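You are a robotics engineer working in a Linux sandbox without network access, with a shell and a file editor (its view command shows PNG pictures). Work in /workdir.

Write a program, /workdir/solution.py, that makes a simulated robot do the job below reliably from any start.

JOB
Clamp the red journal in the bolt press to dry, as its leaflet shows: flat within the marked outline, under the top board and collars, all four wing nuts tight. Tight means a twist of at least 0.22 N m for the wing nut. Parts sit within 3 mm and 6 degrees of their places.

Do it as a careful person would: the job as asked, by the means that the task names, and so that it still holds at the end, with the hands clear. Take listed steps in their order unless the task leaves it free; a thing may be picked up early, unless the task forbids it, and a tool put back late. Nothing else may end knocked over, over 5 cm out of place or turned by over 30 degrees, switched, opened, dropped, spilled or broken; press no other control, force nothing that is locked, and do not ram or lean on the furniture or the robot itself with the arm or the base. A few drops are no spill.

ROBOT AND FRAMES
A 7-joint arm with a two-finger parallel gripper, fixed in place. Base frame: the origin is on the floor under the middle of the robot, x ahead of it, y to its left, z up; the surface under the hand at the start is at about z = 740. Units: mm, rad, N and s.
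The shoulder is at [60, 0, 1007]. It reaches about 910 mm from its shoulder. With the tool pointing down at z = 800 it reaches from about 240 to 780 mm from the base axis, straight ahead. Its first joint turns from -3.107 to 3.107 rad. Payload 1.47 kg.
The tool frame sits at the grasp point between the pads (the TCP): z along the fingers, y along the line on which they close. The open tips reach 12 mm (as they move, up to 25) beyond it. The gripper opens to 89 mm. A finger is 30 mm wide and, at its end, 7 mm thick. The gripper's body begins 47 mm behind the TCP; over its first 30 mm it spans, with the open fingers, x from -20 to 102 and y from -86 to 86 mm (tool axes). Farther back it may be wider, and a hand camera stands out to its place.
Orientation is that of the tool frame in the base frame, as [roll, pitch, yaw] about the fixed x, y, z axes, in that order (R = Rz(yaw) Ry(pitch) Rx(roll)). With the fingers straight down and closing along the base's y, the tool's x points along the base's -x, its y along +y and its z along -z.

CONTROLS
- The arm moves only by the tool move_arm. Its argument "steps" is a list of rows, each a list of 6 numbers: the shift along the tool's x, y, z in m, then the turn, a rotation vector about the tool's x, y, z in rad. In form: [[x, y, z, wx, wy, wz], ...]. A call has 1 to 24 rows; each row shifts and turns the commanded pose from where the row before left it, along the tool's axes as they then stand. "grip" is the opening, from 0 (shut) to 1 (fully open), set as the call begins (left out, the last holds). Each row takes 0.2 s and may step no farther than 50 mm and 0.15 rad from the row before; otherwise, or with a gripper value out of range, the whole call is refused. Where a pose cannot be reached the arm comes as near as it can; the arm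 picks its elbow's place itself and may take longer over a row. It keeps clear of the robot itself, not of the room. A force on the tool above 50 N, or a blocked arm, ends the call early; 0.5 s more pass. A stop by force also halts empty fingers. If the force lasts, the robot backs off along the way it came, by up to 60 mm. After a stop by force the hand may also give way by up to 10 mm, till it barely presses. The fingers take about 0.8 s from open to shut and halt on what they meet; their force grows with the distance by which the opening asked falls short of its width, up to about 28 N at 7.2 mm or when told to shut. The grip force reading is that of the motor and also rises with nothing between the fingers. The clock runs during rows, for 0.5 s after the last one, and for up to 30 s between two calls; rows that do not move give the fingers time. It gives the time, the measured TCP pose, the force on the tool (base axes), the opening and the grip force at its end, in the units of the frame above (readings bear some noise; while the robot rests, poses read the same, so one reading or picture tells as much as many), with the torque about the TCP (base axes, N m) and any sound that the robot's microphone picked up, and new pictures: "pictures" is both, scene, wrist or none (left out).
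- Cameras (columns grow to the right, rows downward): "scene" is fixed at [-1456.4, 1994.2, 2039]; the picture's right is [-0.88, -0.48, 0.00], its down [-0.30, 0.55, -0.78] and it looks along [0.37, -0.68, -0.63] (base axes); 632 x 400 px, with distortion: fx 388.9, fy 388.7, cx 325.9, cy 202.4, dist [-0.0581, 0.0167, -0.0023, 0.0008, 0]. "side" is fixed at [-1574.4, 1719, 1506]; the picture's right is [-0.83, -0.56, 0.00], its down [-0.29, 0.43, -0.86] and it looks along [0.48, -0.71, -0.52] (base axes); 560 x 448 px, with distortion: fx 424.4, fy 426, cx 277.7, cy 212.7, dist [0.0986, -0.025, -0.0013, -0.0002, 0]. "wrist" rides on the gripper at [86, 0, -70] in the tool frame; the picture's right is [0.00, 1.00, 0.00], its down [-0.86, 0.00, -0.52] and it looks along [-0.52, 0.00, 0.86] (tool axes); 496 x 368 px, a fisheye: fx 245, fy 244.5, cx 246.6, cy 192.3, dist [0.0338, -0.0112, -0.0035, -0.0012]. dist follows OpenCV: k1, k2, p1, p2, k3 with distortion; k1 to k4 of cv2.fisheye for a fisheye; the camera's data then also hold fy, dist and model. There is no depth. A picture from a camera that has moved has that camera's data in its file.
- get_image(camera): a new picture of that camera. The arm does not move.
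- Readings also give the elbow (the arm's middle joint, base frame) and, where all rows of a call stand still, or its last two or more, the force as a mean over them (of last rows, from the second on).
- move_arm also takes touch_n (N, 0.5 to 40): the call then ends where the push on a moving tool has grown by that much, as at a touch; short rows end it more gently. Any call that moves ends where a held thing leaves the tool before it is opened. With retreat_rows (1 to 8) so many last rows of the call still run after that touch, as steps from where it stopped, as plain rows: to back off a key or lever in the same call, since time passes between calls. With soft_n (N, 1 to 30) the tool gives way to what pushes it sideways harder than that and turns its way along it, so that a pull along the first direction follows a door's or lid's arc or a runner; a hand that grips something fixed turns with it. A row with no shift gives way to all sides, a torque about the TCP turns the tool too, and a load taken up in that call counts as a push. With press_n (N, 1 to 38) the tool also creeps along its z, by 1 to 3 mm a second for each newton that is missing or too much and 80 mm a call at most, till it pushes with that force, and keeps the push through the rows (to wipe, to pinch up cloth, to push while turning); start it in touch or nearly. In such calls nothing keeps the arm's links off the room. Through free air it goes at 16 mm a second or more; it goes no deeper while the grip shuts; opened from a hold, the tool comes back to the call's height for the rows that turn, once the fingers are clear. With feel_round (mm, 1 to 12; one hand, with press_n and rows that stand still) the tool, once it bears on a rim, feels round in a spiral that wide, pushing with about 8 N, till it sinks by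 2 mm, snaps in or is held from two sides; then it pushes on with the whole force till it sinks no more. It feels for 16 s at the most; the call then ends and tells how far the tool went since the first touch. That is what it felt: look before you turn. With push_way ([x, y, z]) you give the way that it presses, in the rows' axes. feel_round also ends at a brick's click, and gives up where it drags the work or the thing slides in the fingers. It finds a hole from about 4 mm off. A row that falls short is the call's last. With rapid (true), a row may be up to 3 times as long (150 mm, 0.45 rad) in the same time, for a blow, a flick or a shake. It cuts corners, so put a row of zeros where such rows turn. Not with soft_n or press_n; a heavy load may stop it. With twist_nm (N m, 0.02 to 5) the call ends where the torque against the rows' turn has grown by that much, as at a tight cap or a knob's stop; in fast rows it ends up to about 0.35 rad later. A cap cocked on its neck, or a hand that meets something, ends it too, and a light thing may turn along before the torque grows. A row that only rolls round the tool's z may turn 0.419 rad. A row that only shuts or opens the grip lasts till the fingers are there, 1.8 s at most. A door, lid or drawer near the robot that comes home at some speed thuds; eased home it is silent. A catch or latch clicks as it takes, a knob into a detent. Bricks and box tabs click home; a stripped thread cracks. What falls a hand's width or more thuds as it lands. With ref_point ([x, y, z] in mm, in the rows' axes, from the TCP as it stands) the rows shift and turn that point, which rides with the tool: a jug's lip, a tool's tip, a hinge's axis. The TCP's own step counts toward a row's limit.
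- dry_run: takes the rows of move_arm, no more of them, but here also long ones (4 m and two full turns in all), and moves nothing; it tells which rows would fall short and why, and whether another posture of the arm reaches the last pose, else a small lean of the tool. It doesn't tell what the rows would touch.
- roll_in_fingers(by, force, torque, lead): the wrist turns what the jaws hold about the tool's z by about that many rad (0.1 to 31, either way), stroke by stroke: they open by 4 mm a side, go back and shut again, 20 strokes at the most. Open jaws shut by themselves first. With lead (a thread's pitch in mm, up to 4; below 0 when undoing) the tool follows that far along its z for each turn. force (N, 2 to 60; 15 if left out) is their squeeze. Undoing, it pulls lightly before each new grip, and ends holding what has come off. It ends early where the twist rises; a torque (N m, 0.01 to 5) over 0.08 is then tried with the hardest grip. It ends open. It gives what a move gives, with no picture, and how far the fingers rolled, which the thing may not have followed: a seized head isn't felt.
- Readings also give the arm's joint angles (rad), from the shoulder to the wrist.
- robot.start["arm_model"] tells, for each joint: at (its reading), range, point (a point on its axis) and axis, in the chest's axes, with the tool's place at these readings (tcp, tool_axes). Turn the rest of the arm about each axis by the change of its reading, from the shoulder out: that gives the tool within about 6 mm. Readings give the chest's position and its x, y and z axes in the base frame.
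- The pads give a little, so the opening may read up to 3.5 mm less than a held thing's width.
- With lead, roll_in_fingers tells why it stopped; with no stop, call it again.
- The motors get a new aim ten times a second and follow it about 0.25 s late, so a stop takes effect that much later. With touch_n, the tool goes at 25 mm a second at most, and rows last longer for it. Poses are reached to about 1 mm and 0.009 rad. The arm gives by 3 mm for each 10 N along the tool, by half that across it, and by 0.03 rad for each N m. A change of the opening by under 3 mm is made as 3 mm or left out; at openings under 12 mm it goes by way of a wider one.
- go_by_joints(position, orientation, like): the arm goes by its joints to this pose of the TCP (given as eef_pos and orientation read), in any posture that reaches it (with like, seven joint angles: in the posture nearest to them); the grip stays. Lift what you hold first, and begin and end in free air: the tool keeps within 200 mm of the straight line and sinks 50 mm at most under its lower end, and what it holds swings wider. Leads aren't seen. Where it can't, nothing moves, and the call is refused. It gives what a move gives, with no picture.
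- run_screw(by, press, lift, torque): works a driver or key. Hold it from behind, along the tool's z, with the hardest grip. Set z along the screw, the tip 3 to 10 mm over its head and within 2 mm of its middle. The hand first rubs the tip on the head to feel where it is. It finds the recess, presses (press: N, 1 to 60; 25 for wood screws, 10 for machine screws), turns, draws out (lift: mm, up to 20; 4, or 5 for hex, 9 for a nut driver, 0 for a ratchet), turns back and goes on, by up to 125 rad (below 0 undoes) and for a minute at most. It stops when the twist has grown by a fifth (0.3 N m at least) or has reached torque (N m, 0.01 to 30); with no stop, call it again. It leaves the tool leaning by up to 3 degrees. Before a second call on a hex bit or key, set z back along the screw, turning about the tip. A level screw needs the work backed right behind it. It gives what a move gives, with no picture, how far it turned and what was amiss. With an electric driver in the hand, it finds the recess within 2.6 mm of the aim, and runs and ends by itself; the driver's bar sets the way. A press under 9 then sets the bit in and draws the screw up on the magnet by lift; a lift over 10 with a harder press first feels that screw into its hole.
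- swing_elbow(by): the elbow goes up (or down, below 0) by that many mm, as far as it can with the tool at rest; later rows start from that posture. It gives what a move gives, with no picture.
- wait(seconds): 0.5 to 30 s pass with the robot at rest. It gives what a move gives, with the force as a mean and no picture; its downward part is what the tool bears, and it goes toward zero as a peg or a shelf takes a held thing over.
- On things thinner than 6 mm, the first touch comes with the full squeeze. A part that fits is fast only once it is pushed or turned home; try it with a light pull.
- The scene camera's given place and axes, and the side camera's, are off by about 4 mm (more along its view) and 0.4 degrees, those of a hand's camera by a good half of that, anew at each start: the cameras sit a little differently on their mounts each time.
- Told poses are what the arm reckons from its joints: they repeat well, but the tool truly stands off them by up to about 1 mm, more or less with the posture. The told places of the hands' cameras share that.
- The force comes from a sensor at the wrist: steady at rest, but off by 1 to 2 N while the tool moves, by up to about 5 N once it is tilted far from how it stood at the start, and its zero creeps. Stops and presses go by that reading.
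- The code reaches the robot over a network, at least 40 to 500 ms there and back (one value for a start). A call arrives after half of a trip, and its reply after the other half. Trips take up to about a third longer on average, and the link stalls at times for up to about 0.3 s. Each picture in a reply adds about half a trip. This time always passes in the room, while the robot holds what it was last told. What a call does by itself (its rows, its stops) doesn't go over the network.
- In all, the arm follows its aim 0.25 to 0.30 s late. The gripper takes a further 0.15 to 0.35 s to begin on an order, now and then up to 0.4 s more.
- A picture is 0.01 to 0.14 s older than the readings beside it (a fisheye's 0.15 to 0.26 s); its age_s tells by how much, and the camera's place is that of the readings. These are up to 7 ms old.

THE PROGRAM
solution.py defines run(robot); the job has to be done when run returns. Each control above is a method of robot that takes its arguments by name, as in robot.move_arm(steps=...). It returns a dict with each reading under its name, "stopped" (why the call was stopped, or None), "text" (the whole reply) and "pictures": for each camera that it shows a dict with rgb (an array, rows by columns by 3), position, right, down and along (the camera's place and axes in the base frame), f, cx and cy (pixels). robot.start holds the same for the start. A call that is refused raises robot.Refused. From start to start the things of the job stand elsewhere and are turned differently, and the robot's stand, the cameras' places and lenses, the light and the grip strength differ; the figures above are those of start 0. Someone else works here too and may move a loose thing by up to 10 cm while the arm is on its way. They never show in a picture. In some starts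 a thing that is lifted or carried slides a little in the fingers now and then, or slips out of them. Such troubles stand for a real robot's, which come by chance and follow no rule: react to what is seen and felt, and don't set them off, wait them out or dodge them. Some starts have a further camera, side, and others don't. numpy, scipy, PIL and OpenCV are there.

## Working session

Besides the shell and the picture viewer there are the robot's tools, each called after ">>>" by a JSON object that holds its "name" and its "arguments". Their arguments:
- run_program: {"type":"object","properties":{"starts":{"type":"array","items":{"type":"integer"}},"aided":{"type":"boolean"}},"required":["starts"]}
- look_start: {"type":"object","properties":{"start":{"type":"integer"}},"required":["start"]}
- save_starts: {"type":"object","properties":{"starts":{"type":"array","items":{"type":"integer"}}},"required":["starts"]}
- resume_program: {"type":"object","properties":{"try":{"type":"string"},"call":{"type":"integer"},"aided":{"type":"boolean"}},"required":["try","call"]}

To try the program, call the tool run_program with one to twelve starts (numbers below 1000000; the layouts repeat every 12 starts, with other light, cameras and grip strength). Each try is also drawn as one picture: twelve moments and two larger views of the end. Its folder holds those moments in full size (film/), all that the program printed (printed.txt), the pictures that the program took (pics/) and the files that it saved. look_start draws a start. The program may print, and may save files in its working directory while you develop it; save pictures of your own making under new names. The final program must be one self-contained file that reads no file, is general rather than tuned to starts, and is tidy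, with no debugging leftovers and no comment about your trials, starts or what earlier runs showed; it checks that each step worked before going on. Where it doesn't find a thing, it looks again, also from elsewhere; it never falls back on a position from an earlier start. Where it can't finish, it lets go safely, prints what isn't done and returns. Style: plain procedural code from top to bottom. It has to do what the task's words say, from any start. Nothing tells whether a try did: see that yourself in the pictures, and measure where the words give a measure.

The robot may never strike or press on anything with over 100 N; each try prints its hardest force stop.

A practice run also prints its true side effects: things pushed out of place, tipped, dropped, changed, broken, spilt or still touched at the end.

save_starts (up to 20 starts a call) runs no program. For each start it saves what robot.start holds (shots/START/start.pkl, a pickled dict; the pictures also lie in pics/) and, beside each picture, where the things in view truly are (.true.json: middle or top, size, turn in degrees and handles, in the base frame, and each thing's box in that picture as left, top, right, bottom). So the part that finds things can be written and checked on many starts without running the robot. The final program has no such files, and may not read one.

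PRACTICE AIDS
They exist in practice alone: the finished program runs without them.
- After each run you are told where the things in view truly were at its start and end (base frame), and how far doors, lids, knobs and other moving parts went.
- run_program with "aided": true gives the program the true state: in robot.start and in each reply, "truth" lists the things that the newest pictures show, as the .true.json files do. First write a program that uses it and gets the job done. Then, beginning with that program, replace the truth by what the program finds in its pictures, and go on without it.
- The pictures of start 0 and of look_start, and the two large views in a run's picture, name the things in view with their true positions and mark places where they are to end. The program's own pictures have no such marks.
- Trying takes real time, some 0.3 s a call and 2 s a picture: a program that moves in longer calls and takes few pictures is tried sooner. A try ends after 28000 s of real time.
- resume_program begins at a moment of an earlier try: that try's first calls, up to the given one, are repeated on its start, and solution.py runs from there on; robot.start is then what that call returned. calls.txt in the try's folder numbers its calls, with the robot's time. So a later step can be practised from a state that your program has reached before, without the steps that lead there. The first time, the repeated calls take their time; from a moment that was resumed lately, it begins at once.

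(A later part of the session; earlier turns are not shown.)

```bash
cd /workdir; cat src/f_find.py; cat dev/tail.py; cat dev/sum.py dev/slips.py dev/lg.sh; ls; ls tries 2>/dev/null | tail -20
```

```text
# ---------------------------------------------------------------- finding things

def survey():
    """Pictures of the whole table; every round takes them from other places."""
    shift_x, shift_y = ((0, 0), (20, 110), (10, -110))[S.surveys % 3]
    S.surveys += 1
    open_to(0)
    stations = [(420, 0, 0.3), (420, 280, 0.3), (660, 280, 0.5), (660, 0, 0.5), (640, -300, 0.5), (420, -300, 0.3)]
    return [look_from([camera_at((x + shift_x - back, y + shift_y, S.table + 390), np.arctan2(y, 900), tilt)
                       for back in (0, 60, 120)]) for x, y, tilt in stations]


def find(views, marks, height, least, name):
    place, score = scan(views, marks, level(560, -40, height), 460)
    if score < least:
        raise Setback(f"the {name} isn't to be seen")
    return place


def find_press(views):
    height = S.table + BASE_HEIGHT
    if S.board_on:
        place = raised(find(views, HANDLE_MARKS, height + JOURNAL[2], 2, 'press'), -JOURNAL[2])
    else:
        place = find(views, BOLT_MARKS + OUTLINE_MARKS, height, 0.35, 'press')
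    end_for_end = abs(wrap(heading(place) - heading(S.press))) > np.pi / 2
    S.press = place @ level(0, 0, 0, np.pi * end_for_end)


def fittings(bolts):
    """What shows of some bolts and of the collars and nuts on them, in the press's frame."""
    solids = []
    for bolt in bolts:
        x, y, _ = BOLTS[bolt]
        shank = cylinder(4, BOARD_TOP + 1 if S.board_on else 21, BOLT_LENGTH - 2.5, x, y)
        solids.append(np.r_[shank, circle(3, BOLT_LENGTH, 24, x, y)])
        if bolt in S.collars:
            solids.append(circle(COLLAR_RADIUS, COLLAR_TOP, 24, x, y))
        if bolt in S.nuts:
            solids += [apply(level(x, y, S.nuts[bolt].height, S.nuts[bolt].yaw), solid) for solid in NUT]
    return solids


def new_nut(height):
    """The record of a nut on a bolt: its height, its wings' yaw and its felt offset, in the press's frame."""
    return SimpleNamespace(height=height, yaw=0.0, offset=np.zeros(3), started=False, tight=False)


def inspect_bolt(view, bolt):
    """Notes whether a bolt bears a collar and a nut, and how that nut's wings stand."""
    foot = S.press @ pose(BOLTS[bolt])
    nut = S.nuts.pop(bolt, new_nut(BOLT_LENGTH - NUT_SINKS))

    def match(yaw, colour='brass'):
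        solids = [apply(foot @ level(0, 0, nut.height, yaw), solid) for solid in NUT]
        return cv2.mean(view.maps[colour], silhouette(view, solids))[0]

    nut.yaw = max(np.arange(0, np.pi, 0.05), key=match)
    hub = marks_score([view], HUB_MARKS, raised(foot, nut.height))
    if match(nut.yaw, 'gold') > (0.08 if nut.started else 0.2) and (nut.started or hub > 0.45):
        S.nuts[bolt] = nut
    elif marks_score([view], COLLAR_MARKS, foot) > 0.35:
        S.collars.add(bolt)
    else:
        S.collars.discard(bolt)


def fit_press(view):
    if S.board_on:
        S.press = raised(scan([view], HANDLE_MARKS, raised(S.press, JOURNAL[2]), 20, 0.15)[0], -JOURNAL[2])
        S.press, _ = fit_solids(view, 'metal', fittings(range(4)), S.press, 0.02)
        for bolt in range(4):
            inspect_bolt(view, bolt)
    else:
        S.press, _ = scan([view], BOLT_MARKS, S.press, 20, 0.15)
    S.press, overlap = fit_solids(view, 'metal' if S.nuts else 'grey', fittings(range(4)), S.press, 0.02)
    if overlap < 0.4:
        raise Setback("the press isn't where it was")


def measure_press():
    """Looks at the press from above, places it by its bolts and notes what they bear; gives the picture."""
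    yaws = heading(S.press) + np.array([0.5, -0.5]) * np.pi + (0, 0.3, -0.3)[S.surveys % 3]
    view = look_down_on(S.press[:3, 3] + 30 * UP, 210, yaws)
    fit_press(view)
    for nut in S.nuts.values():
        nut.offset = np.zeros(3)
    map_obstacles()
    return view


def middle_of(part):
    return apply(part.pose, (0, 0, MIDDLES[part.kind]))


def find_parts(views):
    """All loose collars and nuts, on the table or on the top board."""
    top = S.press[2, 3] + BOARD_TOP
    corners = [apply(S.press, cylinder(13, BOARD_TOP, BOLT_LENGTH + 16, x, y)) for x, y, _ in BOLTS]

    def on_board(x, y):
        place = apply(inverse(S.press), (x, y, top))[:2]
        return (np.abs(place) < np.array(BOARD[:2]) / 2).all() and np.hypot(*(BOLTS[:, :2] - place).T).min() > 20

    sightings = []
    for view in views:
        spots = [(*spot, S.table) for spot in spot_parts(view, S.table, silhouette(view, press_solids()))]
        if S.board_on:
            spots += [(*spot, top) for spot in spot_parts(view, top, silhouette(view, corners)) if on_board(*spot[1:])]
        sightings += [(view, kind, np.array(place)) for kind, *place in spots]
    parts = []
    for view, kind, place in sorted(sightings, key=lambda seen: np.linalg.norm(seen[0].camera[:3, 3] - seen[2])):
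        if all(np.linalg.norm(middle_of(part)[:2] - place[:2]) > 16 for part in parts):
            T, overlap = fit_part(view, kind, place)
            if overlap > 0.55:
                parts.append(SimpleNamespace(kind=kind, pose=T, floor=place[2]))
    return parts


def take_stock():
    """Finds everything anew."""
    views = survey()
    S.clutter = map_clutter(views)
    find_press(views)
    S.loose = []
    if not S.journal_in:
        S.rest = find(views, STANDING_MARKS, S.table + JOURNAL_IN_REST, 0.6, 'standing journal')
        S.loose.append(SimpleNamespace(kind='journal', pose=S.rest))
    if not S.board_on:
        S.loose.append(SimpleNamespace(kind='board', pose=find(views, BOARD_MARKS, S.table, 2.5, 'top board')))
    paint(S.clutter, apply(S.rest, box((190, 110, 0))), 0)
    paint(S.clutter, apply(S.press, box((260, 170, 0))), 0)
    map_obstacles()
    if S.calibrated:
        measure_press()
    S.loose += find_parts(views)
    map_obstacles()


def loose(kind):
    things = [thing for thing in S.loose if thing.kind == kind]
    if not things:
        raise Setback(f'no {kind} is to be seen')
    return things


def measure_bench():
    """Feels the height of the press's base, and calibrates the camera on the outline."""
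    middle = S.press[:3, 3]
    views = [look_from([camera_at(middle + (100 - 50 * tilt) * toward(yaw) + 220 * UP, yaw, tilt)
                        for tilt in (0, 0.2, 0.4)]) for yaw in azimuth(middle) + np.array([2.35, 0.8, -0.8, -2.35])]
    press, miss = calibrate(views, S.press)
    if miss > 0.5:
        S.camera_fix = np.eye(4)
        raise Setback("the outline isn't seen clearly")
    tool, joints = choose([(abs(turn), tool_pose(middle + (tip_length(0) + 12) * UP, azimuth(middle) + turn))
                           for turn in np.arange(-2, 2.1, 0.5)], [0])
    travel(raised(tool, 50), joints)
    move_to(tool)
    if not feel_to(raised(tool, -25), step=1.5, force=3):
        raise Setback("the press isn't under the fingers")
    press[2, 3] = S.tool[2, 3] - tip_length(0)
    move_to(raised(tool, 50))
    S.table = press[2, 3] - BASE_HEIGHT
    S.press = calibrate(views, press)[0]
    S.calibrated = True




# ======== development logging (not part of the final program)
import pickle as _pk, traceback as _tb, time as _time, sys as _sys
np.set_printoptions(precision=2, suppress=True, linewidth=200)
_log = None
_n = [0]
def LOG(*a):
    global _log
    if _log is None: _log = open('log.txt', 'w')
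    print(*a, file=_log, flush=True)
def _fmt(x):
    if isinstance(x, np.ndarray) and x.shape == (4, 4): return f'<{x[0,3]:.1f} {x[1,3]:.1f} {x[2,3]:.1f} y{np.degrees(heading(x)):.1f} z{x[2,2]:.2f}>'
    if isinstance(x, (tuple, list)): return '(' + ', '.join(_fmt(e) for e in x[:8]) + ')'
    if isinstance(x, (float, np.floating)): return f'{x:.2f}'
    if isinstance(x, SimpleNamespace): return f'{x.kind}{_fmt(x.pose)}' if hasattr(x, 'pose') else f'{_fmt(x.tool)} o{x.opening} {getattr(x, "purpose", "")}' if hasattr(x, 'tool') else 'ns'
    return str(x)[:70] if not callable(x) else x.__name__
class _Robot:
    def __init__(s, r): s.r = r; s.start = r.start; s.Refused = r.Refused
    def __getattr__(s, name):
        def call(**k):
            _n[0] += 1
            try: r = getattr(s.r, name)(**k)
            except s.r.Refused as e: LOG('REFUSED', name, e, np.array(k.get('like', [])), S.joints); raise
            f = _sys._getframe(1); st = []
            while f and f.f_code.co_name not in ('work', 'run') and len(st) < 12:
                if f.f_code.co_name not in ('w', 'send', '<listcomp>', 'run'): st.append(f.f_code.co_name)
                f = f.f_back
            o = {a: b for a, b in k.items() if a not in ('steps', 'position', 'orientation', 'like', 'push_way', 'ref_point', 'pictures')}
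            extra = [l for l in r['text'].split('\n') if not any(l.startswith(p) for p in ('time_s', 'eef_pos', 'orientation', 'contact_force', 'torque', 'gripper_', 'joint', 'elbow', 'chest', 'stopped', 'mean force', 'pic', 'wrist'))]
            LOG(f"  #{_n[0]} {r['time_s']} {'<'.join(st[:3])} n{len(k.get('steps', []))} {_fmt([f'{a}={_fmt(b)}' for a, b in o.items()]) if o else ''} {r['eef_pos']} y{np.degrees(r['orientation'][2]):.1f} F{r['contact_force']} Tz{r['torque'][2]} w{r['gripper_width']}/{r['gripper_force']:.0f}", ('q' + str(np.array(r['joint angles']))) if name != 'move_arm' or 'twist_nm' in k else '', (r['stopped'] or '')[:(260 if 'twist_nm' in k else 75)], *extra)
            return r
        return call
def _trace(name, show_args=False):
    fn = globals()[name]
    def w(*a, **k):
        t = _time.process_time()
        try: r = fn(*a, **k)
        except Setback as e: LOG(f'{name} SETBACK {e}'); raise
        LOG(f'{name}', _fmt([x for x in a if not isinstance(x, (list, SimpleNamespace)) or hasattr(x, 'pose')]) if show_args else '', '->', _fmt(r), f'cpu{_time.process_time() - t:.1f}')
        return r
    w.__name__ = name; globals()[name] = w
for _f in ('calibrate', 'find_parts', 'locate', 'plan_part', 'plan_board', 'plan_journal', 'slip_over_bolts', 'find'): _trace(_f)
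for _f in ('fit_part', 'push_journal', 'turn_nut', 'start_nut', 'put_collar_on', 'run_nut_down', 'mount', 'work', 'check_bolt', 'free_hand'): _trace(_f, True)
_fs = fit_solids
def fit_solids(view, colour, solids, guess, turn_step):
    r = _fs(view, colour, solids, guess, turn_step)
    if _sys._getframe(1).f_code.co_name in ('check_bolt', 'fit_press'): LOG('bolts', _fmt(guess), '->', _fmt(r))
    return r
_rh = refit_held
def refit_held(*a):
    g = S.held.grip; _rh(*a); d = inverse(g) @ S.held.grip; LOG('held moved', d[:3, 3], np.degrees(turn_between(np.eye(4), d)))
_look = look
def look():
    v = _look(); f = _sys._getframe(1)
    while f.f_code.co_name in ('look_from', 'look_down_on', '<listcomp>', 'w'): f = f.f_back
    name = f'v{_n[0]:04d}_{f.f_code.co_name}'
    _pk.dump(dict(pictures={'wrist': S.reply['pictures']['wrist']}, eef=S.tool[:3, 3], R=S.tool[:3, :3], r={'gripper_width': S.opening}, truth=S.reply.get('truth'),
                  fix=S.camera_fix, press=S.press, table=S.table, held=S.held, collars=set(S.collars), board_on=S.board_on, nuts=S.nuts), open(name + '.pkl', 'wb'))
    if S.nuts: LOG('nuts', {b: (round(float(n.height), 1), round(float(np.degrees(n.yaw + heading(S.press))) % 180), n.offset[:2].round(1).tolist()) for b, n in S.nuts.items()})
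    if S.reply.get('truth'):
        LOG('truth', ' | '.join(f"{t['name'].split()[-1]} {t['centre']} {t['yaw']:.0f} t{t['tilt']}" for t in S.reply['truth'] if 'centre' in t and t['name'] in ('bolt press', 'red journal', 'top board', 'wing nut', 'black collar') and np.hypot(t['centre'][0] - S.tool[0, 3], t['centre'][1] - S.tool[1, 3]) < 110))
    return v
_run = run
def run(robot):
    try: _run(_Robot(robot))
    except Exception: LOG(_tb.format_exc()); print(_tb.format_exc()[-600:])
    LOG('END', S.reply['time_s'])
import sys,glob,re
for d in sorted(glob.glob(f'/workdir/runs/{sys.argv[1]}_start*'),key=lambda d:int(d.split('start')[1])):
    L=open(d+'/log.txt').read().split('\n'); n=0; out=[]
    for l in L:
        m=re.match(r'  #(\d+)',l)
        if m: n=int(m[1]); 
        if m and 'heard' in l: out.append(f'{n}:[{l.split("heard")[1][:30].strip()}]')
        if l.startswith('work SETBACK'): out.append(f'{n}:{l[13:]}')
        if 'Traceback' in l: out.append('CRASH')
    print(d.split('/')[-1],n,L[-2],'| refused',sum(l.startswith('REFUSED') for l in L),'|','; '.join(out)[:600])
import sys,glob,re
for d in sorted(glob.glob(f'/workdir/runs/{sys.argv[1]}_start*')):
    L=open(d+'/log.txt').read().split('\n')
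    for i,l in enumerate(L):
        if l.startswith('work SETBACK') and 'slipped' in l:
            calls=[x for x in L[:i] if x.startswith('  #')]
            j=max(k for k,x in enumerate(calls) if ' shut<' in x)
            plan=[x for x in L[:i] if x.startswith('plan_')][-1]
            f=lambda x:re.sub(r' n\d+ .*?\[',' [',re.sub(r'^  #(\d+) ([\d.]+) (\w+)<?(\w*)<?(\w*)',r'\1 \3<\4',x)).split(' F[')[0]+' '+re.search(r'w[\d.]+/\d+',x)[0]
            print(d[-7:],l[17:24],plan.split('z')[1][:22],'|',f(calls[j]),'|',len(calls)-1-j,f(calls[-1]))
#!/bin/bash
# lg.sh run from to  (call numbers)
awk -v a=$2 -v b=$3 '/^  #/{n=substr($1,2)+0} n>=a&&n<=b' /workdir/runs/$1/log.txt | grep -v -E '^fit_part|^truth $|look_from|<travel' | sed -E 's/stopped in row ([0-9]+): the force on the tool changed.*/TOUCH\1/; s/<(take_part|pick_up) / /; s/ cpu[0-9.]+//' | cut -c1-${4:-190}
dev
pics
runs
shots
solution.py
src
src_old1
start0
```

>>> {"name": "run_program", "arguments": {"starts": [3,4,6,8,10,11], "aided": true}}

```text
start 3: the program ran to its end; ended at 2077 s after 948 calls; force stops 0; side effects: none; picture: runs/018_start3/film.png
truly, at the start (base frame, mm): bolt press middle [539.0, -161.0, 790.0], turned -173.0 degrees; red journal middle [528.0, 35.0, 801.0], turned 157.0 degrees; top board middle [530.0, -391.0, 762.0], turned -146.0 degrees; black collar middle [363.0, -99.0, 746.0], turned -9.0 degrees; black collar middle [377.0, 17.0, 746.0], turned 144.0 degrees; black collar middle [706.0, -52.0, 746.0], turned -149.0 degrees; black collar middle [704.0, -109.0, 746.0], turned -123.0 degrees; wing nut middle [693.0, 8.0, 748.0], turned -21.0 degrees; wing nut middle [635.0, -50.0, 748.0], turned -176.0 degrees; wing nut middle [575.0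, 168.0, 748.0], turned -113.0 degrees; wing nut middle [731.0, 123.0, 748.0], turned 144.0 degrees; book rest middle [528.0, 35.0, 760.0], turned -113.0 degrees; press leaflet middle [863.0, -126.0, 873.0], turned -91.0 degrees
truly, at the end (base frame, mm): bolt press middle [539.0, -161.0, 790.0], turned -173.0 degrees; red journal middle [539.0, -159.0, 786.0], turned -172.0 degrees; top board middle [540.0, -160.0, 820.0], turned 8.0 degrees; black collar middle [452.0, -221.0, 820.0], turned -8.0 degrees; black collar middle [440.0, -126.0, 820.0], turned 107.0 degrees; black collar middle [638.0, -197.0, 820.0], turned -150.0 degrees; black collar middle [626.0, -102.0, 820.0], turned -111.0 degrees; wing nut middle [452.0, -220.0, 837.0], turned 48.0 degrees; wing nut middle [626.0, -101.0, 837.0], turned -116.0 degrees; wing nut middle [638.0, -196.0, 837.0], turned 61.0 degrees; wing nut middle [440.0, -125.0, 837.0], turned 57.0 degrees; book rest middle [528.0, 35.0, 760.0], turned -113.0 degrees; press leaflet middle [863.0, -126.0, 873.0], turned -91.0 degrees; brass rule middle [595.0, -580.0, 756.0], turned 0.0 degrees
The journal is clamped and all four wing nuts are tight.

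start 4: the program ran to its end; ended at 1732 s after 939 calls; force stops 0; side effects: none; picture: runs/018_start4/film.png
truly, at the start (base frame, mm): bolt press middle [455.0, -123.0, 790.0], turned -177.0 degrees; red journal middle [575.0, 20.0, 801.0], turned 179.0 degrees; top board middle [546.0, -391.0, 762.0], turned -14.0 degrees; black collar middle [370.0, 31.0, 746.0], turned 20.0 degrees; black collar middle [655.0, -76.0, 746.0], turned 101.0 degrees; black collar middle [313.0, 6.0, 746.0], turned -34.0 degrees; black collar middle [424.0, 12.0, 746.0], turned 19.0 degrees; wing nut middle [628.0, -133.0, 748.0], turned 116.0 degrees; wing nut middle [744.0, 148.0, 748.0], turned -100.0 degrees; wing nut middle [476.0, 140.0, 748.0], turned 147.0 degrees; wing nut middle [653.0, -208.0, 748.0], turned -98.0 degrees
truly, at the end (base frame, mm): bolt press middle [455.0, -123.0, 790.0], turned -177.0 degrees; red journal middle [455.0, -123.0, 786.0], turned -177.0 degrees; top board middle [455.0, -123.0, 820.0], turned 3.0 degrees; black collar middle [364.0, -177.0, 820.0], turned -30.0 degrees; black collar middle [359.0, -80.0, 820.0], turned 92.0 degrees; black collar middle [551.0, -167.0, 820.0], turned -62.0 degrees; black collar middle [547.0, -70.0, 820.0], turned 10.0 degrees; wing nut middle [547.0, -70.0, 837.0], turned -109.0 degrees; wing nut middle [359.0, -80.0, 837.0], turned -119.0 degrees; wing nut middle [552.0, -166.0, 837.0], turned -121.0 degrees; wing nut middle [364.0, -176.0, 837.0], turned -134.0 degrees; book rest middle [575.0, 20.0, 760.0], turned -91.0 degrees; press leaflet middle [860.0, -230.0, 873.0], turned -86.0 degrees
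Setback: the fingers didn't close on the board.
Setback: the fingers didn't close on the nut.
The journal is clamped and all four wing nuts are tight.

start 6: the program ran to its end; ended at 1849 s after 970 calls; force stops 0; side effects: none; picture: runs/018_start6/film.png
truly, at the start (base frame, mm): bolt press middle [571.0, 29.0, 790.0], turned -92.0 degrees; red journal middle [574.0, 226.0, 801.0], turned 144.0 degrees; top board middle [498.0, -222.0, 762.0], turned -21.0 degrees; black collar middle [362.0, 27.0, 746.0], turned 135.0 degrees; black collar middle [841.0, 348.0, 746.0], turned -126.0 degrees; black collar middle [688.0, -7.0, 746.0], turned 44.0 degrees; wing nut middle [569.0, 344.0, 748.0], turned 28.0 degrees; wing nut middle [729.0, 94.0, 748.0], turned -148.0 degrees; wing nut middle [399.0, 231.0, 748.0], turned 75.0 degrees; wing nut middle [736.0, -105.0, 748.0], turned -22.0 degrees; book rest middle [574.0, 226.0, 760.0], turned -126.0 degrees
truly, at the end (base frame, mm): bolt press middle [569.0, 29.0, 790.0], turned -92.0 degrees; red journal middle [568.0, 30.0, 786.0], turned 88.0 degrees; top board middle [570.0, 29.0, 820.0], turned 89.0 degrees; black collar middle [615.0, -66.0, 820.0], turned 122.0 degrees; black collar middle [519.0, -63.0, 820.0], turned -136.0 degrees; black collar middle [620.0, 122.0, 820.0], turned 19.0 degrees; black collar middle [524.0, 125.0, 820.0], turned 54.0 degrees; wing nut middle [519.0, -64.0, 837.0], turned -110.0 degrees; wing nut middle [524.0, 124.0, 837.0], turned 94.0 degrees; wing nut middle [620.0, 122.0, 837.0], turned -90.0 degrees; wing nut middle [615.0, -66.0, 837.0], turned -108.0 degrees; book rest middle [574.0, 226.0, 760.0], turned -126.0 degrees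; press leaflet middle [879.0, 62.0, 873.0], turned -90.0 degrees
Setback: the collar isn't where it was.
The journal is clamped and all four wing nuts are tight.

start 8: the program ran to its end; ended at 2010 s after 1008 calls; force stops 0; side effects: none; picture: runs/018_start8/film.png
truly, at the start (base frame, mm): bolt press middle [464.0, 5.0, 790.0], turned 56.0 degrees; red journal middle [602.0, 208.0, 801.0], turned 155.0 degrees; top board middle [459.0, -228.0, 762.0], turned -170.0 degrees; black collar middle [581.0, 322.0, 746.0], turned 46.0 degrees; black collar middle [715.0, 321.0, 746.0], turned 37.0 degrees; black collar middle [666.0, 327.0, 746.0], turned -82.0 degrees; black collar middle [675.0, 16.0, 746.0], turned 26.0 degrees; wing nut middle [335.0, 282.0, 748.0], turned -55.0 degrees; wing nut middle [710.0, 65.0, 748.0], turned -164.0 degrees; wing nut middle [410.0, 270.0, 748.0], turned 40.0 degrees; wing nut middle [423.0, 200.0, 748.0], turned 68.0 degrees; book rest middle [602.0, 208.0, 760.0], turned -115.0 degrees; press leaflet middle [848.0, 28.0, 873.0], turned -91.0 degrees
truly, at the end (base frame, mm): bolt press middle [464.0, 5.0, 790.0], turned 55.0 degrees; red journal middle [464.0, 7.0, 786.0], turned 55.0 degrees; top board middle [464.0, 5.0, 820.0], turned -126.0 degrees; black collar middle [450.0, -99.0, 820.0], turned 8.0 degrees; black collar middle [371.0, -44.0, 820.0], turned 5.0 degrees; black collar middle [557.0, 54.0, 820.0], turned -119.0 degrees; black collar middle [479.0, 110.0, 820.0], turned 26.0 degrees; wing nut middle [370.0, -44.0, 837.0], turned -113.0 degrees; wing nut middle [449.0, -99.0, 837.0], turned -117.0 degrees; wing nut middle [557.0, 55.0, 837.0], turned -95.0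 degrees; wing nut middle [479.0, 110.0, 837.0], turned -88.0 degrees; book rest middle [602.0, 208.0, 760.0], turned -115.0 degrees; press leaflet middle [848.0, 28.0, 873.0], turned -91.0 degrees
Setback: the press isn't where it was.
The journal is clamped and all four wing nuts are tight.

start 10: the program ran to its end; ended at 2278 s after 1042 calls; force stops 0; side effects: none; picture: runs/018_start10/film.png
truly, at the start (base frame, mm): bolt press middle [609.0, -184.0, 790.0], turned -126.0 degrees; red journal middle [590.0, 15.0, 801.0], turned -176.0 degrees; top board middle [676.0, -425.0, 762.0], turned -166.0 degrees; black collar middle [407.0, -49.0, 746.0], turned 125.0 degrees; black collar middle [600.0, 119.0, 746.0], turned 25.0 degrees; black collar middle [773.0, -79.0, 746.0], turned 167.0 degrees; black collar middle [536.0, 95.0, 746.0], turned -129.0 degrees; wing nut middle [461.0, 177.0, 748.0], turned -62.0 degrees; wing nut middle [667.0, 115.0, 748.0], turned -69.0 degrees; wing nut middle [706.0, -7.0, 748.0], turned 169.0 degrees; wing nut middle [757.0, 70.0, 748.0], turned 85.0 degrees; book rest middle [590.0, 15.0, 760.0], turned -86.0 degrees; yellow painting t-shirt middle [716.0, 340.0, 775.0], its own corners (two of the hem, then the upper outer ends) [[796.0, 336.0, 742.0], [721.0, 317.0, 741.0], [699.0, 439.0, 741.0], [777.0, 267.0, 743.0]], the middle of its top edge [624.0, 393.0, 742.0], 17% lying open
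truly, at the end (base frame, mm): bolt press middle [594.0, -164.0, 790.0], turned -114.0 degrees; red journal middle [594.0, -165.0, 786.0], turned -114.0 degrees; top board middle [594.0, -163.0, 820.0], turned -114.0 degrees; black collar middle [600.0, -270.0, 820.0], turned 100.0 degrees; black collar middle [512.0, -231.0, 820.0], turned -24.0 degrees; black collar middle [589.0, -59.0, 820.0], turned 96.0 degrees; black collar middle [676.0, -98.0, 820.0], turned -133.0 degrees; wing nut middle [512.0, -231.0, 837.0], turned -130.0 degrees; wing nut middle [676.0, -98.0, 837.0], turned -103.0 degrees; wing nut middle [589.0, -59.0, 837.0], turned 61.0 degrees; wing nut middle [600.0, -270.0, 837.0], turned -121.0 degrees; book rest middle [590.0, 15.0, 760.0], turned -86.0 degrees; press leaflet middle [932.0, -170.0, 873.0], turned -90.0 degrees
Setback: the nut didn't take the thread.
Setback: the nut slipped out of the fingers.
Setback: the nut didn't take the thread.
Setback: the nut slipped out of the fingers.
Setback: the fingers met something on their way down to the nut.
The journal is clamped and all four wing nuts are tight.

start 11: the program ran to its end; ended at 1708 s after 898 calls; force stops 0; side effects: none; picture: runs/018_start11/film.png
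truly, at the start (base frame, mm): bolt press middle [540.0, -170.0, 790.0], turned -90.0 degrees; red journal middle [550.0, 7.0, 801.0], turned -179.0 degrees; top board middle [616.0, -395.0, 762.0], turned -163.0 degrees; black collar middle [399.0, -163.0, 746.0], turned -82.0 degrees; black collar middle [442.0, 33.0, 746.0], turned -44.0 degrees; black collar middle [375.0, 5.0, 746.0], turned 67.0 degrees; black collar middle [657.0, -79.0, 746.0], turned 42.0 degrees; wing nut middle [728.0, 166.0, 748.0], turned -44.0 degrees; wing nut middle [636.0, 87.0, 748.0], turned 73.0 degrees; wing nut middle [699.0, 89.0, 748.0], turned -158.0 degrees; book rest middle [550.0, 7.0, 760.0], turned -89.0 degrees
truly, at the end (base frame, mm): bolt press middle [540.0, -170.0, 790.0], turned -90.0 degrees; red journal middle [539.0, -169.0, 786.0], turned 90.0 degrees; top board middle [540.0, -169.0, 820.0], turned -89.0 degrees; black collar middle [589.0, -264.0, 820.0], turned -73.0 degrees; black collar middle [492.0, -264.0, 820.0], turned -78.0 degrees; black collar middle [588.0, -75.0, 820.0], turned 56.0 degrees; black collar middle [492.0, -76.0, 820.0], turned 61.0 degrees; wing nut middle [492.0, -264.0, 840.0], turned -122.0 degrees; wing nut middle [491.0, -76.0, 838.0], turned -101.0 degrees; wing nut middle [588.0, -263.0, 838.0], turned 64.0 degrees; book rest middle [550.0, 7.0, 760.0], turned -89.0 degrees; press leaflet middle [882.0, -170.0, 873.0], turned -90.0 degrees
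Setback: the collar slipped out of the fingers.
Setback: the nut slipped out of the fingers.
Setback: the nut slipped out of the fingers.
Setback: the nut slipped out of the fingers.
Setback: no nut is to be seen.
Setback: no clear way to grasp the nut.
Setback: no clear way to grasp the nut.
Setback: no clear way to grasp the nut.
Setback: no clear way to grasp the nut.
Setback: no clear way to grasp the nut.
Setback: no clear way to grasp the nut.
Setback: no clear way to grasp the nut.
Setback: no clear way to grasp the nut.
Not done: putting on all wing nuts; tightening the wing nuts.
```

```bash
cd /workdir; python3 dev/sum.py 018; python3 dev/slips.py '018'; cat dev/trk.py; python3 dev/trk.py 018_start10 press | head -40
```

```text
018_start3 948 END 2076.9 | refused 2 | 
018_start4 939 END 1731.8 | refused 0 | 92:the fingers didn't close on the board; 361:the fingers didn't close on the nut
018_start6 970 END 1849.1 | refused 6 | 234:the collar isn't where it was
018_start8 1008 END 2009.9 | refused 2 | 135:the press isn't where it was
018_start10 1042 END 2277.2 | refused 1 | 268:the nut didn't take the thread; 517:the nut didn't take the thread; 620:the fingers met something on their way down to the nut
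018_start11 898 END 1708.2 | refused 6 | 131:[: thud]; 131:the collar slipped out of the fingers; 387:[: thud]; 387:the nut slipped out of the fingers; 445:[: thud]; 445:the nut slipped out of the fingers; 485:the nut slipped out of the fingers; 509:[: thud]; 721:no nut is to be seen; 745:no clear way to grasp the nut; 768:no clear way to grasp the nut; 789:no clear way to grasp the nut; 810:no clear way to grasp the nut; 831:no clear way to grasp the nut; 853:no clear way to grasp the nut; 875:no clear way to grasp the nut; 897:no clear way to grasp the nut
start11 collar  -1.00> o40 mount cpu0. | 128 shut<pick_up [399.1, -165.8, 766.4] y-25.9 w23.5/28 | 3 131 go_by_joints<swing_to<genexpr> [467.0, -201.7, 949.3] y-26.5 w0.0/23
start11 nut sli -1.00> o22 mount cpu0. | 384 shut<pick_up [493.1, -173.9, 853.5] y-69.9 w4.1/26 | 3 387 go_by_joints<swing_to<genexpr> [493.3, -88.6, 949.3] y61.8 w0.0/23
start11 nut sli -1.00> o57 stand up cp | 439 shut<pick_up [369.6, -229.7, 764.3] y-38.1 w40.9/28 | 4 445 go_by_joints<swing_to [397.6, -88.2, 910.2] y29.0 w0.0/20
start11 nut sli -1.00> o57 stand up cp | 479 shut<pick_up [338.1, -141.4, 764.9] y106.0 w40.0/28 | 6 485 feel_to<set_down [485.8, -175.7, 837.2] y20.0 w26.7/1
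import pickle,glob,sys
R,name=sys.argv[1],sys.argv[2]
for f in sorted(glob.glob(f'/workdir/runs/{R}/v*.pkl')):
    t=pickle.load(open(f,'rb')).get('truth') or []
    x=[(tuple(int(c) for c in o['centre']),o['tilt']) for o in t if name in o['name'] and 'centre' in o]
    if x: print(f.split('/')[-1][:16],*x)
v0003_survey.pkl ((609, -184, 790), 0)
v0005_survey.pkl ((609, -184, 790), 0)
v0007_survey.pkl ((609, -184, 790), 0)
v0009_survey.pkl ((609, -184, 790), 0) ((932, -170, 873), 0)
v0012_survey.pkl ((609, -184, 790), 0) ((932, -170, 873), 0)
v0014_survey.pkl ((609, -184, 790), 0)
v0017_measure_be ((609, -184, 790), 0) ((932, -170, 873), 0)
v0021_measure_be ((609, -184, 790), 0) ((932, -170, 873), 0)
v0025_measure_be ((609, -184, 790), 0) ((932, -170, 873), 0)
v0029_measure_be ((609, -184, 790), 0) ((932, -170, 873), 0)
v0039_hover_over ((609, -184, 790), 0) ((932, -170, 873), 0)
v0050_lay_journa ((609, -184, 790), 0) ((932, -170, 873), 0)
v0062_measure_pr ((609, -184, 790), 0) ((932, -170, 873), 0)
v0070_measure_pr ((609, -184, 790), 0) ((932, -170, 873), 0)
v0081_measure_pr ((609, -184, 790), 0) ((932, -170, 873), 0)
v0092_measure_pr ((609, -184, 790), 0) ((932, -170, 873), 0)
v0096_hover_over ((609, -184, 790), 0)
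v0107_refit_held ((609, -184, 790), 0) ((932, -170, 873), 0)
v0119_survey.pkl ((609, -184, 790), 0)
v0121_survey.pkl ((609, -184, 790), 0)
v0124_survey.pkl ((609, -184, 790), 0)
v0127_survey.pkl ((609, -184, 790), 0) ((932, -170, 873), 0)
v0129_survey.pkl ((609, -184, 790), 0) ((932, -170, 873), 0)
v0131_survey.pkl ((609, -184, 790), 0)
v0133_measure_pr ((609, -184, 790), 0) ((932, -170, 873), 0)
v0137_hover_over ((609, -184, 790), 0) ((932, -170, 873), 0)
v0147_check_bolt ((609, -184, 790), 0) ((932, -170, 873), 0)
v0161_hover_over ((609, -184, 790), 0)
v0171_check_bolt ((609, -184, 790), 0) ((932, -170, 873), 0)
v0181_hover_over ((609, -184, 790), 0)
v0192_check_bolt ((609, -184, 790), 0) ((932, -170, 873), 0)
v0205_hover_over ((609, -184, 790), 0) ((932, -170, 873), 0)
v0216_check_bolt ((609, -184, 790), 0) ((932, -170, 873), 0)
v0228_measure_pr ((609, -184, 790), 0) ((932, -170, 873), 0)
v0232_hover_over ((609, -184, 790), 0) ((932, -170, 873), 0)
v0252_hover_over ((609, -184, 790), 0) ((932, -170, 873), 0)
v0261_check_bolt ((609, -184, 790), 0) ((932, -170, 873), 0)
v0274_survey.pkl ((605, -182, 790), 0)
v0276_survey.pkl ((605, -182, 790), 0)
v0278_survey.pkl ((605, -182, 790), 0)
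```

View /workdir/runs/018_start11/film.png

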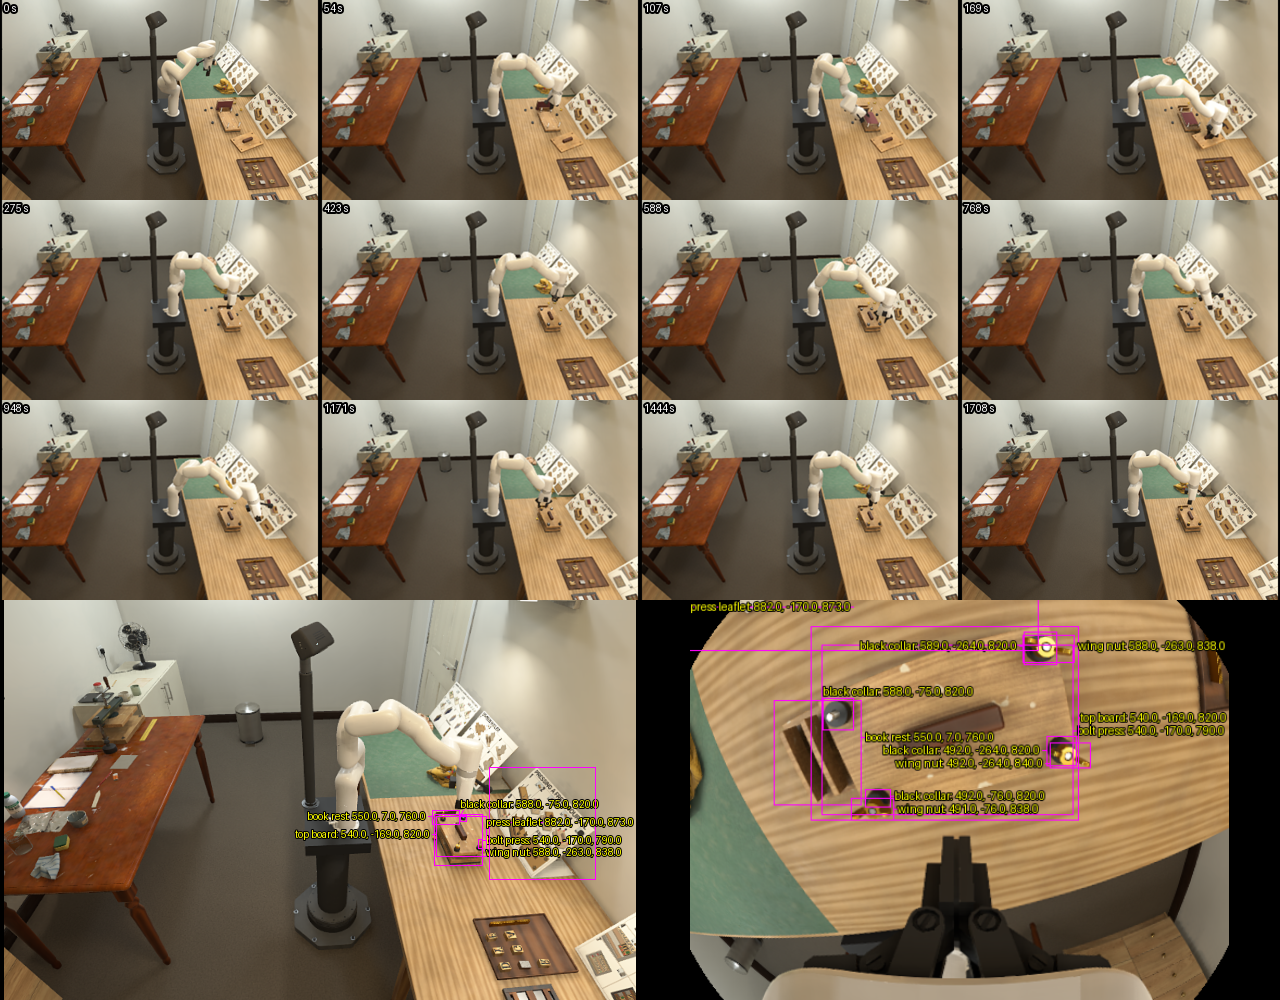

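```bash
cd /workdir; python3 dev/trk.py 018_start11 'wing nut' | awk '{print}' | sed -n '30,200p' | cut -c1-150 | awk 'NR%2==0' | head -70; grep -E "find_parts|plan_part" runs/018_start11/log.txt | tail -8 | cut -c1-200
```

```text
v0156_hover_over ((728, 166, 748), 90) ((636, 87, 748), 90) ((699, 89, 748), 90)
v0177_hover_over ((728, 166, 748), 90) ((636, 87, 748), 90) ((699, 89, 748), 90) ((721, -16, 748), 90)
v0199_hover_over ((728, 166, 748), 90) ((636, 87, 748), 90) ((699, 89, 748), 90) ((721, -16, 748), 90)
v0222_hover_over ((728, 166, 748), 90) ((636, 87, 748), 90) ((699, 89, 748), 90) ((721, -16, 748), 90)
v0246_measure_pr ((728, 166, 748), 90) ((636, 87, 748), 90) ((699, 89, 748), 90) ((721, -16, 748), 90)
v0272_hover_over ((728, 166, 748), 90) ((636, 87, 748), 90) ((699, 89, 748), 90) ((496, -173, 825), 0)
v0351_measure_pr ((728, 166, 748), 90) ((636, 87, 748), 90) ((699, 89, 748), 90) ((588, -264, 838), 0)
v0378_hover_over ((728, 166, 748), 90) ((494, -171, 825), 0) ((699, 89, 748), 90) ((588, -264, 838), 0)
v0394_survey.pkl ((728, 166, 748), 90) ((524, -115, 822), 122) ((699, 89, 748), 90) ((588, -264, 838), 0)
v0398_survey.pkl ((728, 166, 748), 90) ((524, -115, 822), 122) ((699, 89, 748), 90) ((588, -264, 838), 0)
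v0403_survey.pkl ((728, 166, 748), 90) ((524, -115, 822), 122) ((699, 89, 748), 90) ((588, -264, 838), 0)
v0410_measure_pr ((728, 166, 748), 90) ((524, -115, 822), 122) ((699, 89, 748), 90) ((588, -264, 838), 0)
v0432_hover_over ((728, 166, 748), 90) ((361, -222, 748), 122)
v0452_survey.pkl ((728, 166, 748), 90) ((341, -150, 748), 90) ((699, 89, 748), 90)
v0456_survey.pkl ((728, 166, 748), 90) ((699, 89, 748), 90) ((588, -264, 838), 0)
v0460_survey.pkl ((728, 166, 748), 90) ((341, -150, 748), 90) ((699, 89, 748), 90) ((588, -264, 838), 0)
v0467_measure_pr ((728, 166, 748), 90) ((341, -150, 748), 90) ((699, 89, 748), 90) ((588, -264, 838), 0)
v0494_survey.pkl ((728, 166, 748), 90) ((358, -112, 1032), 62) ((699, 89, 748), 90) ((588, -264, 838), 0)
v0498_survey.pkl ((728, 166, 748), 90) ((621, 152, 1020), 51) ((699, 89, 748), 90) ((588, -264, 838), 0)
v0504_survey.pkl ((728, 166, 748), 90) ((600, -397, 1019), 50) ((699, 89, 748), 90) ((588, -264, 838), 0)
v0508_measure_pr ((728, 166, 748), 90) ((490, -167, 933), 75) ((699, 89, 748), 90) ((588, -264, 838), 0)
v0517_hover_over ((728, 166, 748), 90) ((699, 89, 748), 90)
v0544_hover_over ((728, 166, 748), 90) ((497, -172, 825), 0) ((588, -264, 838), 0)
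v0562_check_bolt ((728, 166, 748), 90) ((453, -123, 751), 0) ((492, -79, 888), 1) ((588, -264, 838), 0)
v0631_hover_over ((728, 166, 748), 90)
v0664_check_bolt ((491, -267, 890), 1) ((453, -123, 751), 0) ((491, -76, 838), 0) ((588, -263, 838), 0)
v0725_survey.pkl ((492, -264, 840), 0) ((453, -123, 751), 0) ((491, -76, 838), 0) ((588, -263, 838), 0)
v0730_survey.pkl ((492, -264, 840), 0) ((491, -76, 838), 0) ((588, -263, 838), 0)
v0736_survey.pkl ((492, -264, 840), 0) ((491, -76, 838), 0) ((588, -263, 838), 0)
v0741_measure_pr ((492, -264, 840), 0) ((491, -76, 838), 0) ((588, -263, 838), 0)
v0749_survey.pkl ((492, -264, 840), 0) ((453, -123, 751), 0) ((491, -76, 838), 0) ((588, -263, 838), 0)
v0754_survey.pkl ((492, -264, 840), 0) ((453, -123, 751), 0) ((491, -76, 838), 0) ((588, -263, 838), 0)
v0759_survey.pkl ((492, -264, 840), 0) ((588, -263, 838), 0)
v0764_measure_pr ((492, -264, 840), 0) ((491, -76, 838), 0) ((588, -263, 838), 0)
v0772_survey.pkl ((492, -264, 840), 0) ((453, -123, 751), 0) ((491, -76, 838), 0) ((588, -263, 838), 0)
v0776_survey.pkl ((492, -264, 840), 0) ((588, -263, 838), 0)
v0780_survey.pkl ((492, -264, 840), 0) ((491, -76, 838), 0) ((588, -263, 838), 0)
v0785_measure_pr ((492, -264, 840), 0) ((491, -76, 838), 0) ((588, -263, 838), 0)
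v0793_survey.pkl ((492, -264, 840), 0) ((453, -123, 751), 0) ((491, -76, 838), 0) ((588, -263, 838), 0)
v0797_survey.pkl ((492, -264, 840), 0) ((491, -76, 838), 0) ((588, -263, 838), 0)
v0801_survey.pkl ((492, -264, 840), 0) ((491, -76, 838), 0) ((588, -263, 838), 0)
v0806_measure_pr ((492, -264, 840), 0) ((491, -76, 838), 0) ((588, -263, 838), 0)
v0814_survey.pkl ((492, -264, 840), 0) ((453, -123, 751), 0) ((491, -76, 838), 0) ((588, -263, 838), 0)
v0819_survey.pkl ((492, -264, 840), 0) ((453, -123, 751), 0) ((491, -76, 838), 0) ((588, -263, 838), 0)
v0823_survey.pkl ((492, -264, 840), 0) ((588, -263, 838), 0)
v0827_measure_pr ((492, -264, 840), 0) ((491, -76, 838), 0) ((588, -263, 838), 0)
v0835_survey.pkl ((492, -264, 840), 0) ((453, -123, 751), 0) ((491, -76, 838), 0) ((588, -263, 838), 0)
v0839_survey.pkl ((492, -264, 840), 0) ((588, -263, 838), 0)
v0844_survey.pkl ((492, -264, 840), 0) ((491, -76, 838), 0) ((588, -263, 838), 0)
v0849_measure_pr ((492, -264, 840), 0) ((491, -76, 838), 0) ((588, -263, 838), 0)
v0857_survey.pkl ((492, -264, 840), 0) ((453, -123, 751), 0) ((491, -76, 838), 0) ((588, -263, 838), 0)
v0861_survey.pkl ((492, -264, 840), 0) ((491, -76, 838), 0) ((588, -263, 838), 0)
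v0866_survey.pkl ((492, -264, 840), 0) ((491, -76, 838), 0) ((588, -263, 838), 0)
v0871_measure_pr ((492, -264, 840), 0) ((491, -76, 838), 0) ((588, -263, 838), 0)
v0879_survey.pkl ((492, -264, 840), 0) ((453, -123, 751), 0) ((491, -76, 838), 0) ((588, -263, 838), 0)
v0884_survey.pkl ((492, -264, 840), 0) ((453, -123, 751), 0) ((491, -76, 838), 0) ((588, -263, 838), 0)
v0888_survey.pkl ((492, -264, 840), 0) ((588, -263, 838), 0)
v0893_measure_pr ((492, -264, 840), 0) ((491, -76, 838), 0) ((588, -263, 838), 0)
find_parts  -> (nut<454.5 -124.5 739.2 y66.9 z1.00>) cpu0.5
plan_part SETBACK no clear way to grasp the nut
find_parts  -> (nut<454.0 -124.4 739.2 y66.4 z1.00>) cpu0.6
plan_part SETBACK no clear way to grasp the nut
find_parts  -> (nut<454.2 -124.0 739.2 y65.8 z1.00>) cpu0.7
plan_part SETBACK no clear way to grasp the nut
find_parts  -> (nut<454.1 -124.6 739.2 y66.8 z1.00>) cpu0.6
plan_part SETBACK no clear way to grasp the nut
```

```bash
cd /workdir; python3 dev/trk.py 018_start10 'bolt press' | awk '{k=$2$3$4; if(k!=p) print; p=k}'; dev/lg.sh 018_start10 255 272 230
```

```text
v0003_survey.pkl ((609, -184, 790), 0)
v0274_survey.pkl ((605, -182, 790), 0)
v0358_measure_pr ((604, -182, 790), 0)
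v0523_survey.pkl ((602, -178, 790), 0)
v0597_hover_over ((595, -165, 790), 0)
v0732_check_bolt ((595, -164, 790), 0)
v0955_check_bolt ((594, -164, 790), 0)
  #255 515.0 feel_to<pick_up n8 (touch_n=4) [569.6, -159.5, 853.5] y54.9 F[0.1, 0.1, -0.2] Tz-0.01 w21.8/0  
  #256 516.4 settle_at<pick_up n2  [569.6, -159.8, 853.5] y55.0 F[0.2, 0.2, -0.2] Tz-0.01 w21.8/0  
  #257 517.7 settle_at<pick_up n2  [570.6, -158.6, 854.5] y55.0 F[0.2, 0.0, -0.4] Tz-0.01 w21.8/0  
  #258 519.4 shut<pick_up n1 (grip=0.00) [570.5, -158.7, 854.4] y55.0 F[0.0, 0.2, -0.5] Tz-0.01 w4.1/25  
  #259 521.1 move_to<pick_up n4  [570.0, -159.0, 898.8] y55.0 F[0.1, 0.1, -0.9] Tz-0.01 w4.1/25  
  #261 524.0 look<look<check_bolt n1  [624.9, -79.5, 919.0] y81.6 F[0.0, 0.0, -0.7] Tz-0.01 w4.1/25  
truth press [609.0, -184.0, 790.0] -126 t0 | journal [609.0, -183.0, 786.0] -126 t0 | board [608.0, -184.0, 820.0] -126 t0 | collar [625.0, -79.0, 820.0] 149 t0 | collar [703.0, -137.0, 820.0] -137 t0 | nut [625.0, -79.0, 890.0] 8
bolts <607.4 -184.3 773.5 y53.8 z1.00> -> (<608.1 -182.2 773.5 y53.8 z1.00>, 0.87)
check_bolt (0) -> [0.74 2.09 0.  ]
  #262 525.8 settle_at<slip_over_bolts<mount n3  [624.9, -77.7, 886.5] y82.1 F[0.1, 0.1, -0.5] Tz0.0 w4.1/25  
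  #263 527.1 settle_at<slip_over_bolts<mount n2  [625.1, -78.5, 886.9] y82.1 F[0.0, 0.0, -0.3] Tz-0.01 w4.1/24  
  #264 529.5 feel_to<slip_over_bolts<mount n9 (touch_n=4) [625.2, -78.4, 879.6] y82.0 F[-0.2, 0.0, -0.2] Tz-0.01 w4.1/25  TOUCH7
  #265 531.0 feel_to<slip_over_bolts<mount n5 (touch_n=4) [625.3, -78.3, 879.6] y82.1 F[-0.1, 0.0, 0.1] Tz-0.01 w4.1/25  TOUCH3
  #266 535.5 slip_over_bolts<mount<start_nut n3 (press_n=8, feel_round=4) [624.2, -79.8, 873.3] y82.1 F[0.2, 0.0, 0.1] Tz0.0 w4.1/25  stopped in row 3: it sank and bears again, or is held from two sides; the c the tool went since 
slip_over_bolts  -> True
mount (0, 6) -> [624.47 -79.03 838.54]
  #267 540.8 roll<start_nut n22 (press_n=5) [624.5, -79.0, 872.8] y-98.1 F[-1.9, -0.4, 4.2] Tz0.02 w4.1/25  
  #268 542.9 feel_to<start_nut n6 (touch_n=4) [624.5, -79.1, 872.8] y-97.9 F[1.5, -2.3, -1.8] Tz0.01 w4.1/25  
start_nut SETBACK the nut didn't take the thread
work SETBACK the nut didn't take the thread
  #269 544.0 move_to<free_hand n1  [616.8, -83.0, 885.8] y-98.2 F[-0.8, -8.0, -24.4] Tz0.04 w4.1/25  
free_hand SETBACK the nut slipped out of the fingers
  #271 547.1 move_to<free_hand n2  [621.0, -78.4, 1013.9] y-97.9 F[-0.1, -0.1, -0.6] Tz-0.01 w0.0/22  
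free_hand () -> None
  #272 548.3 open_to<survey<take_stock n1 (grip=0.00) [621.2, -78.2, 1013.7] y-97.8 F[0.3, -0.1, -0.7] Tz-0.01 w0.0/22  
```

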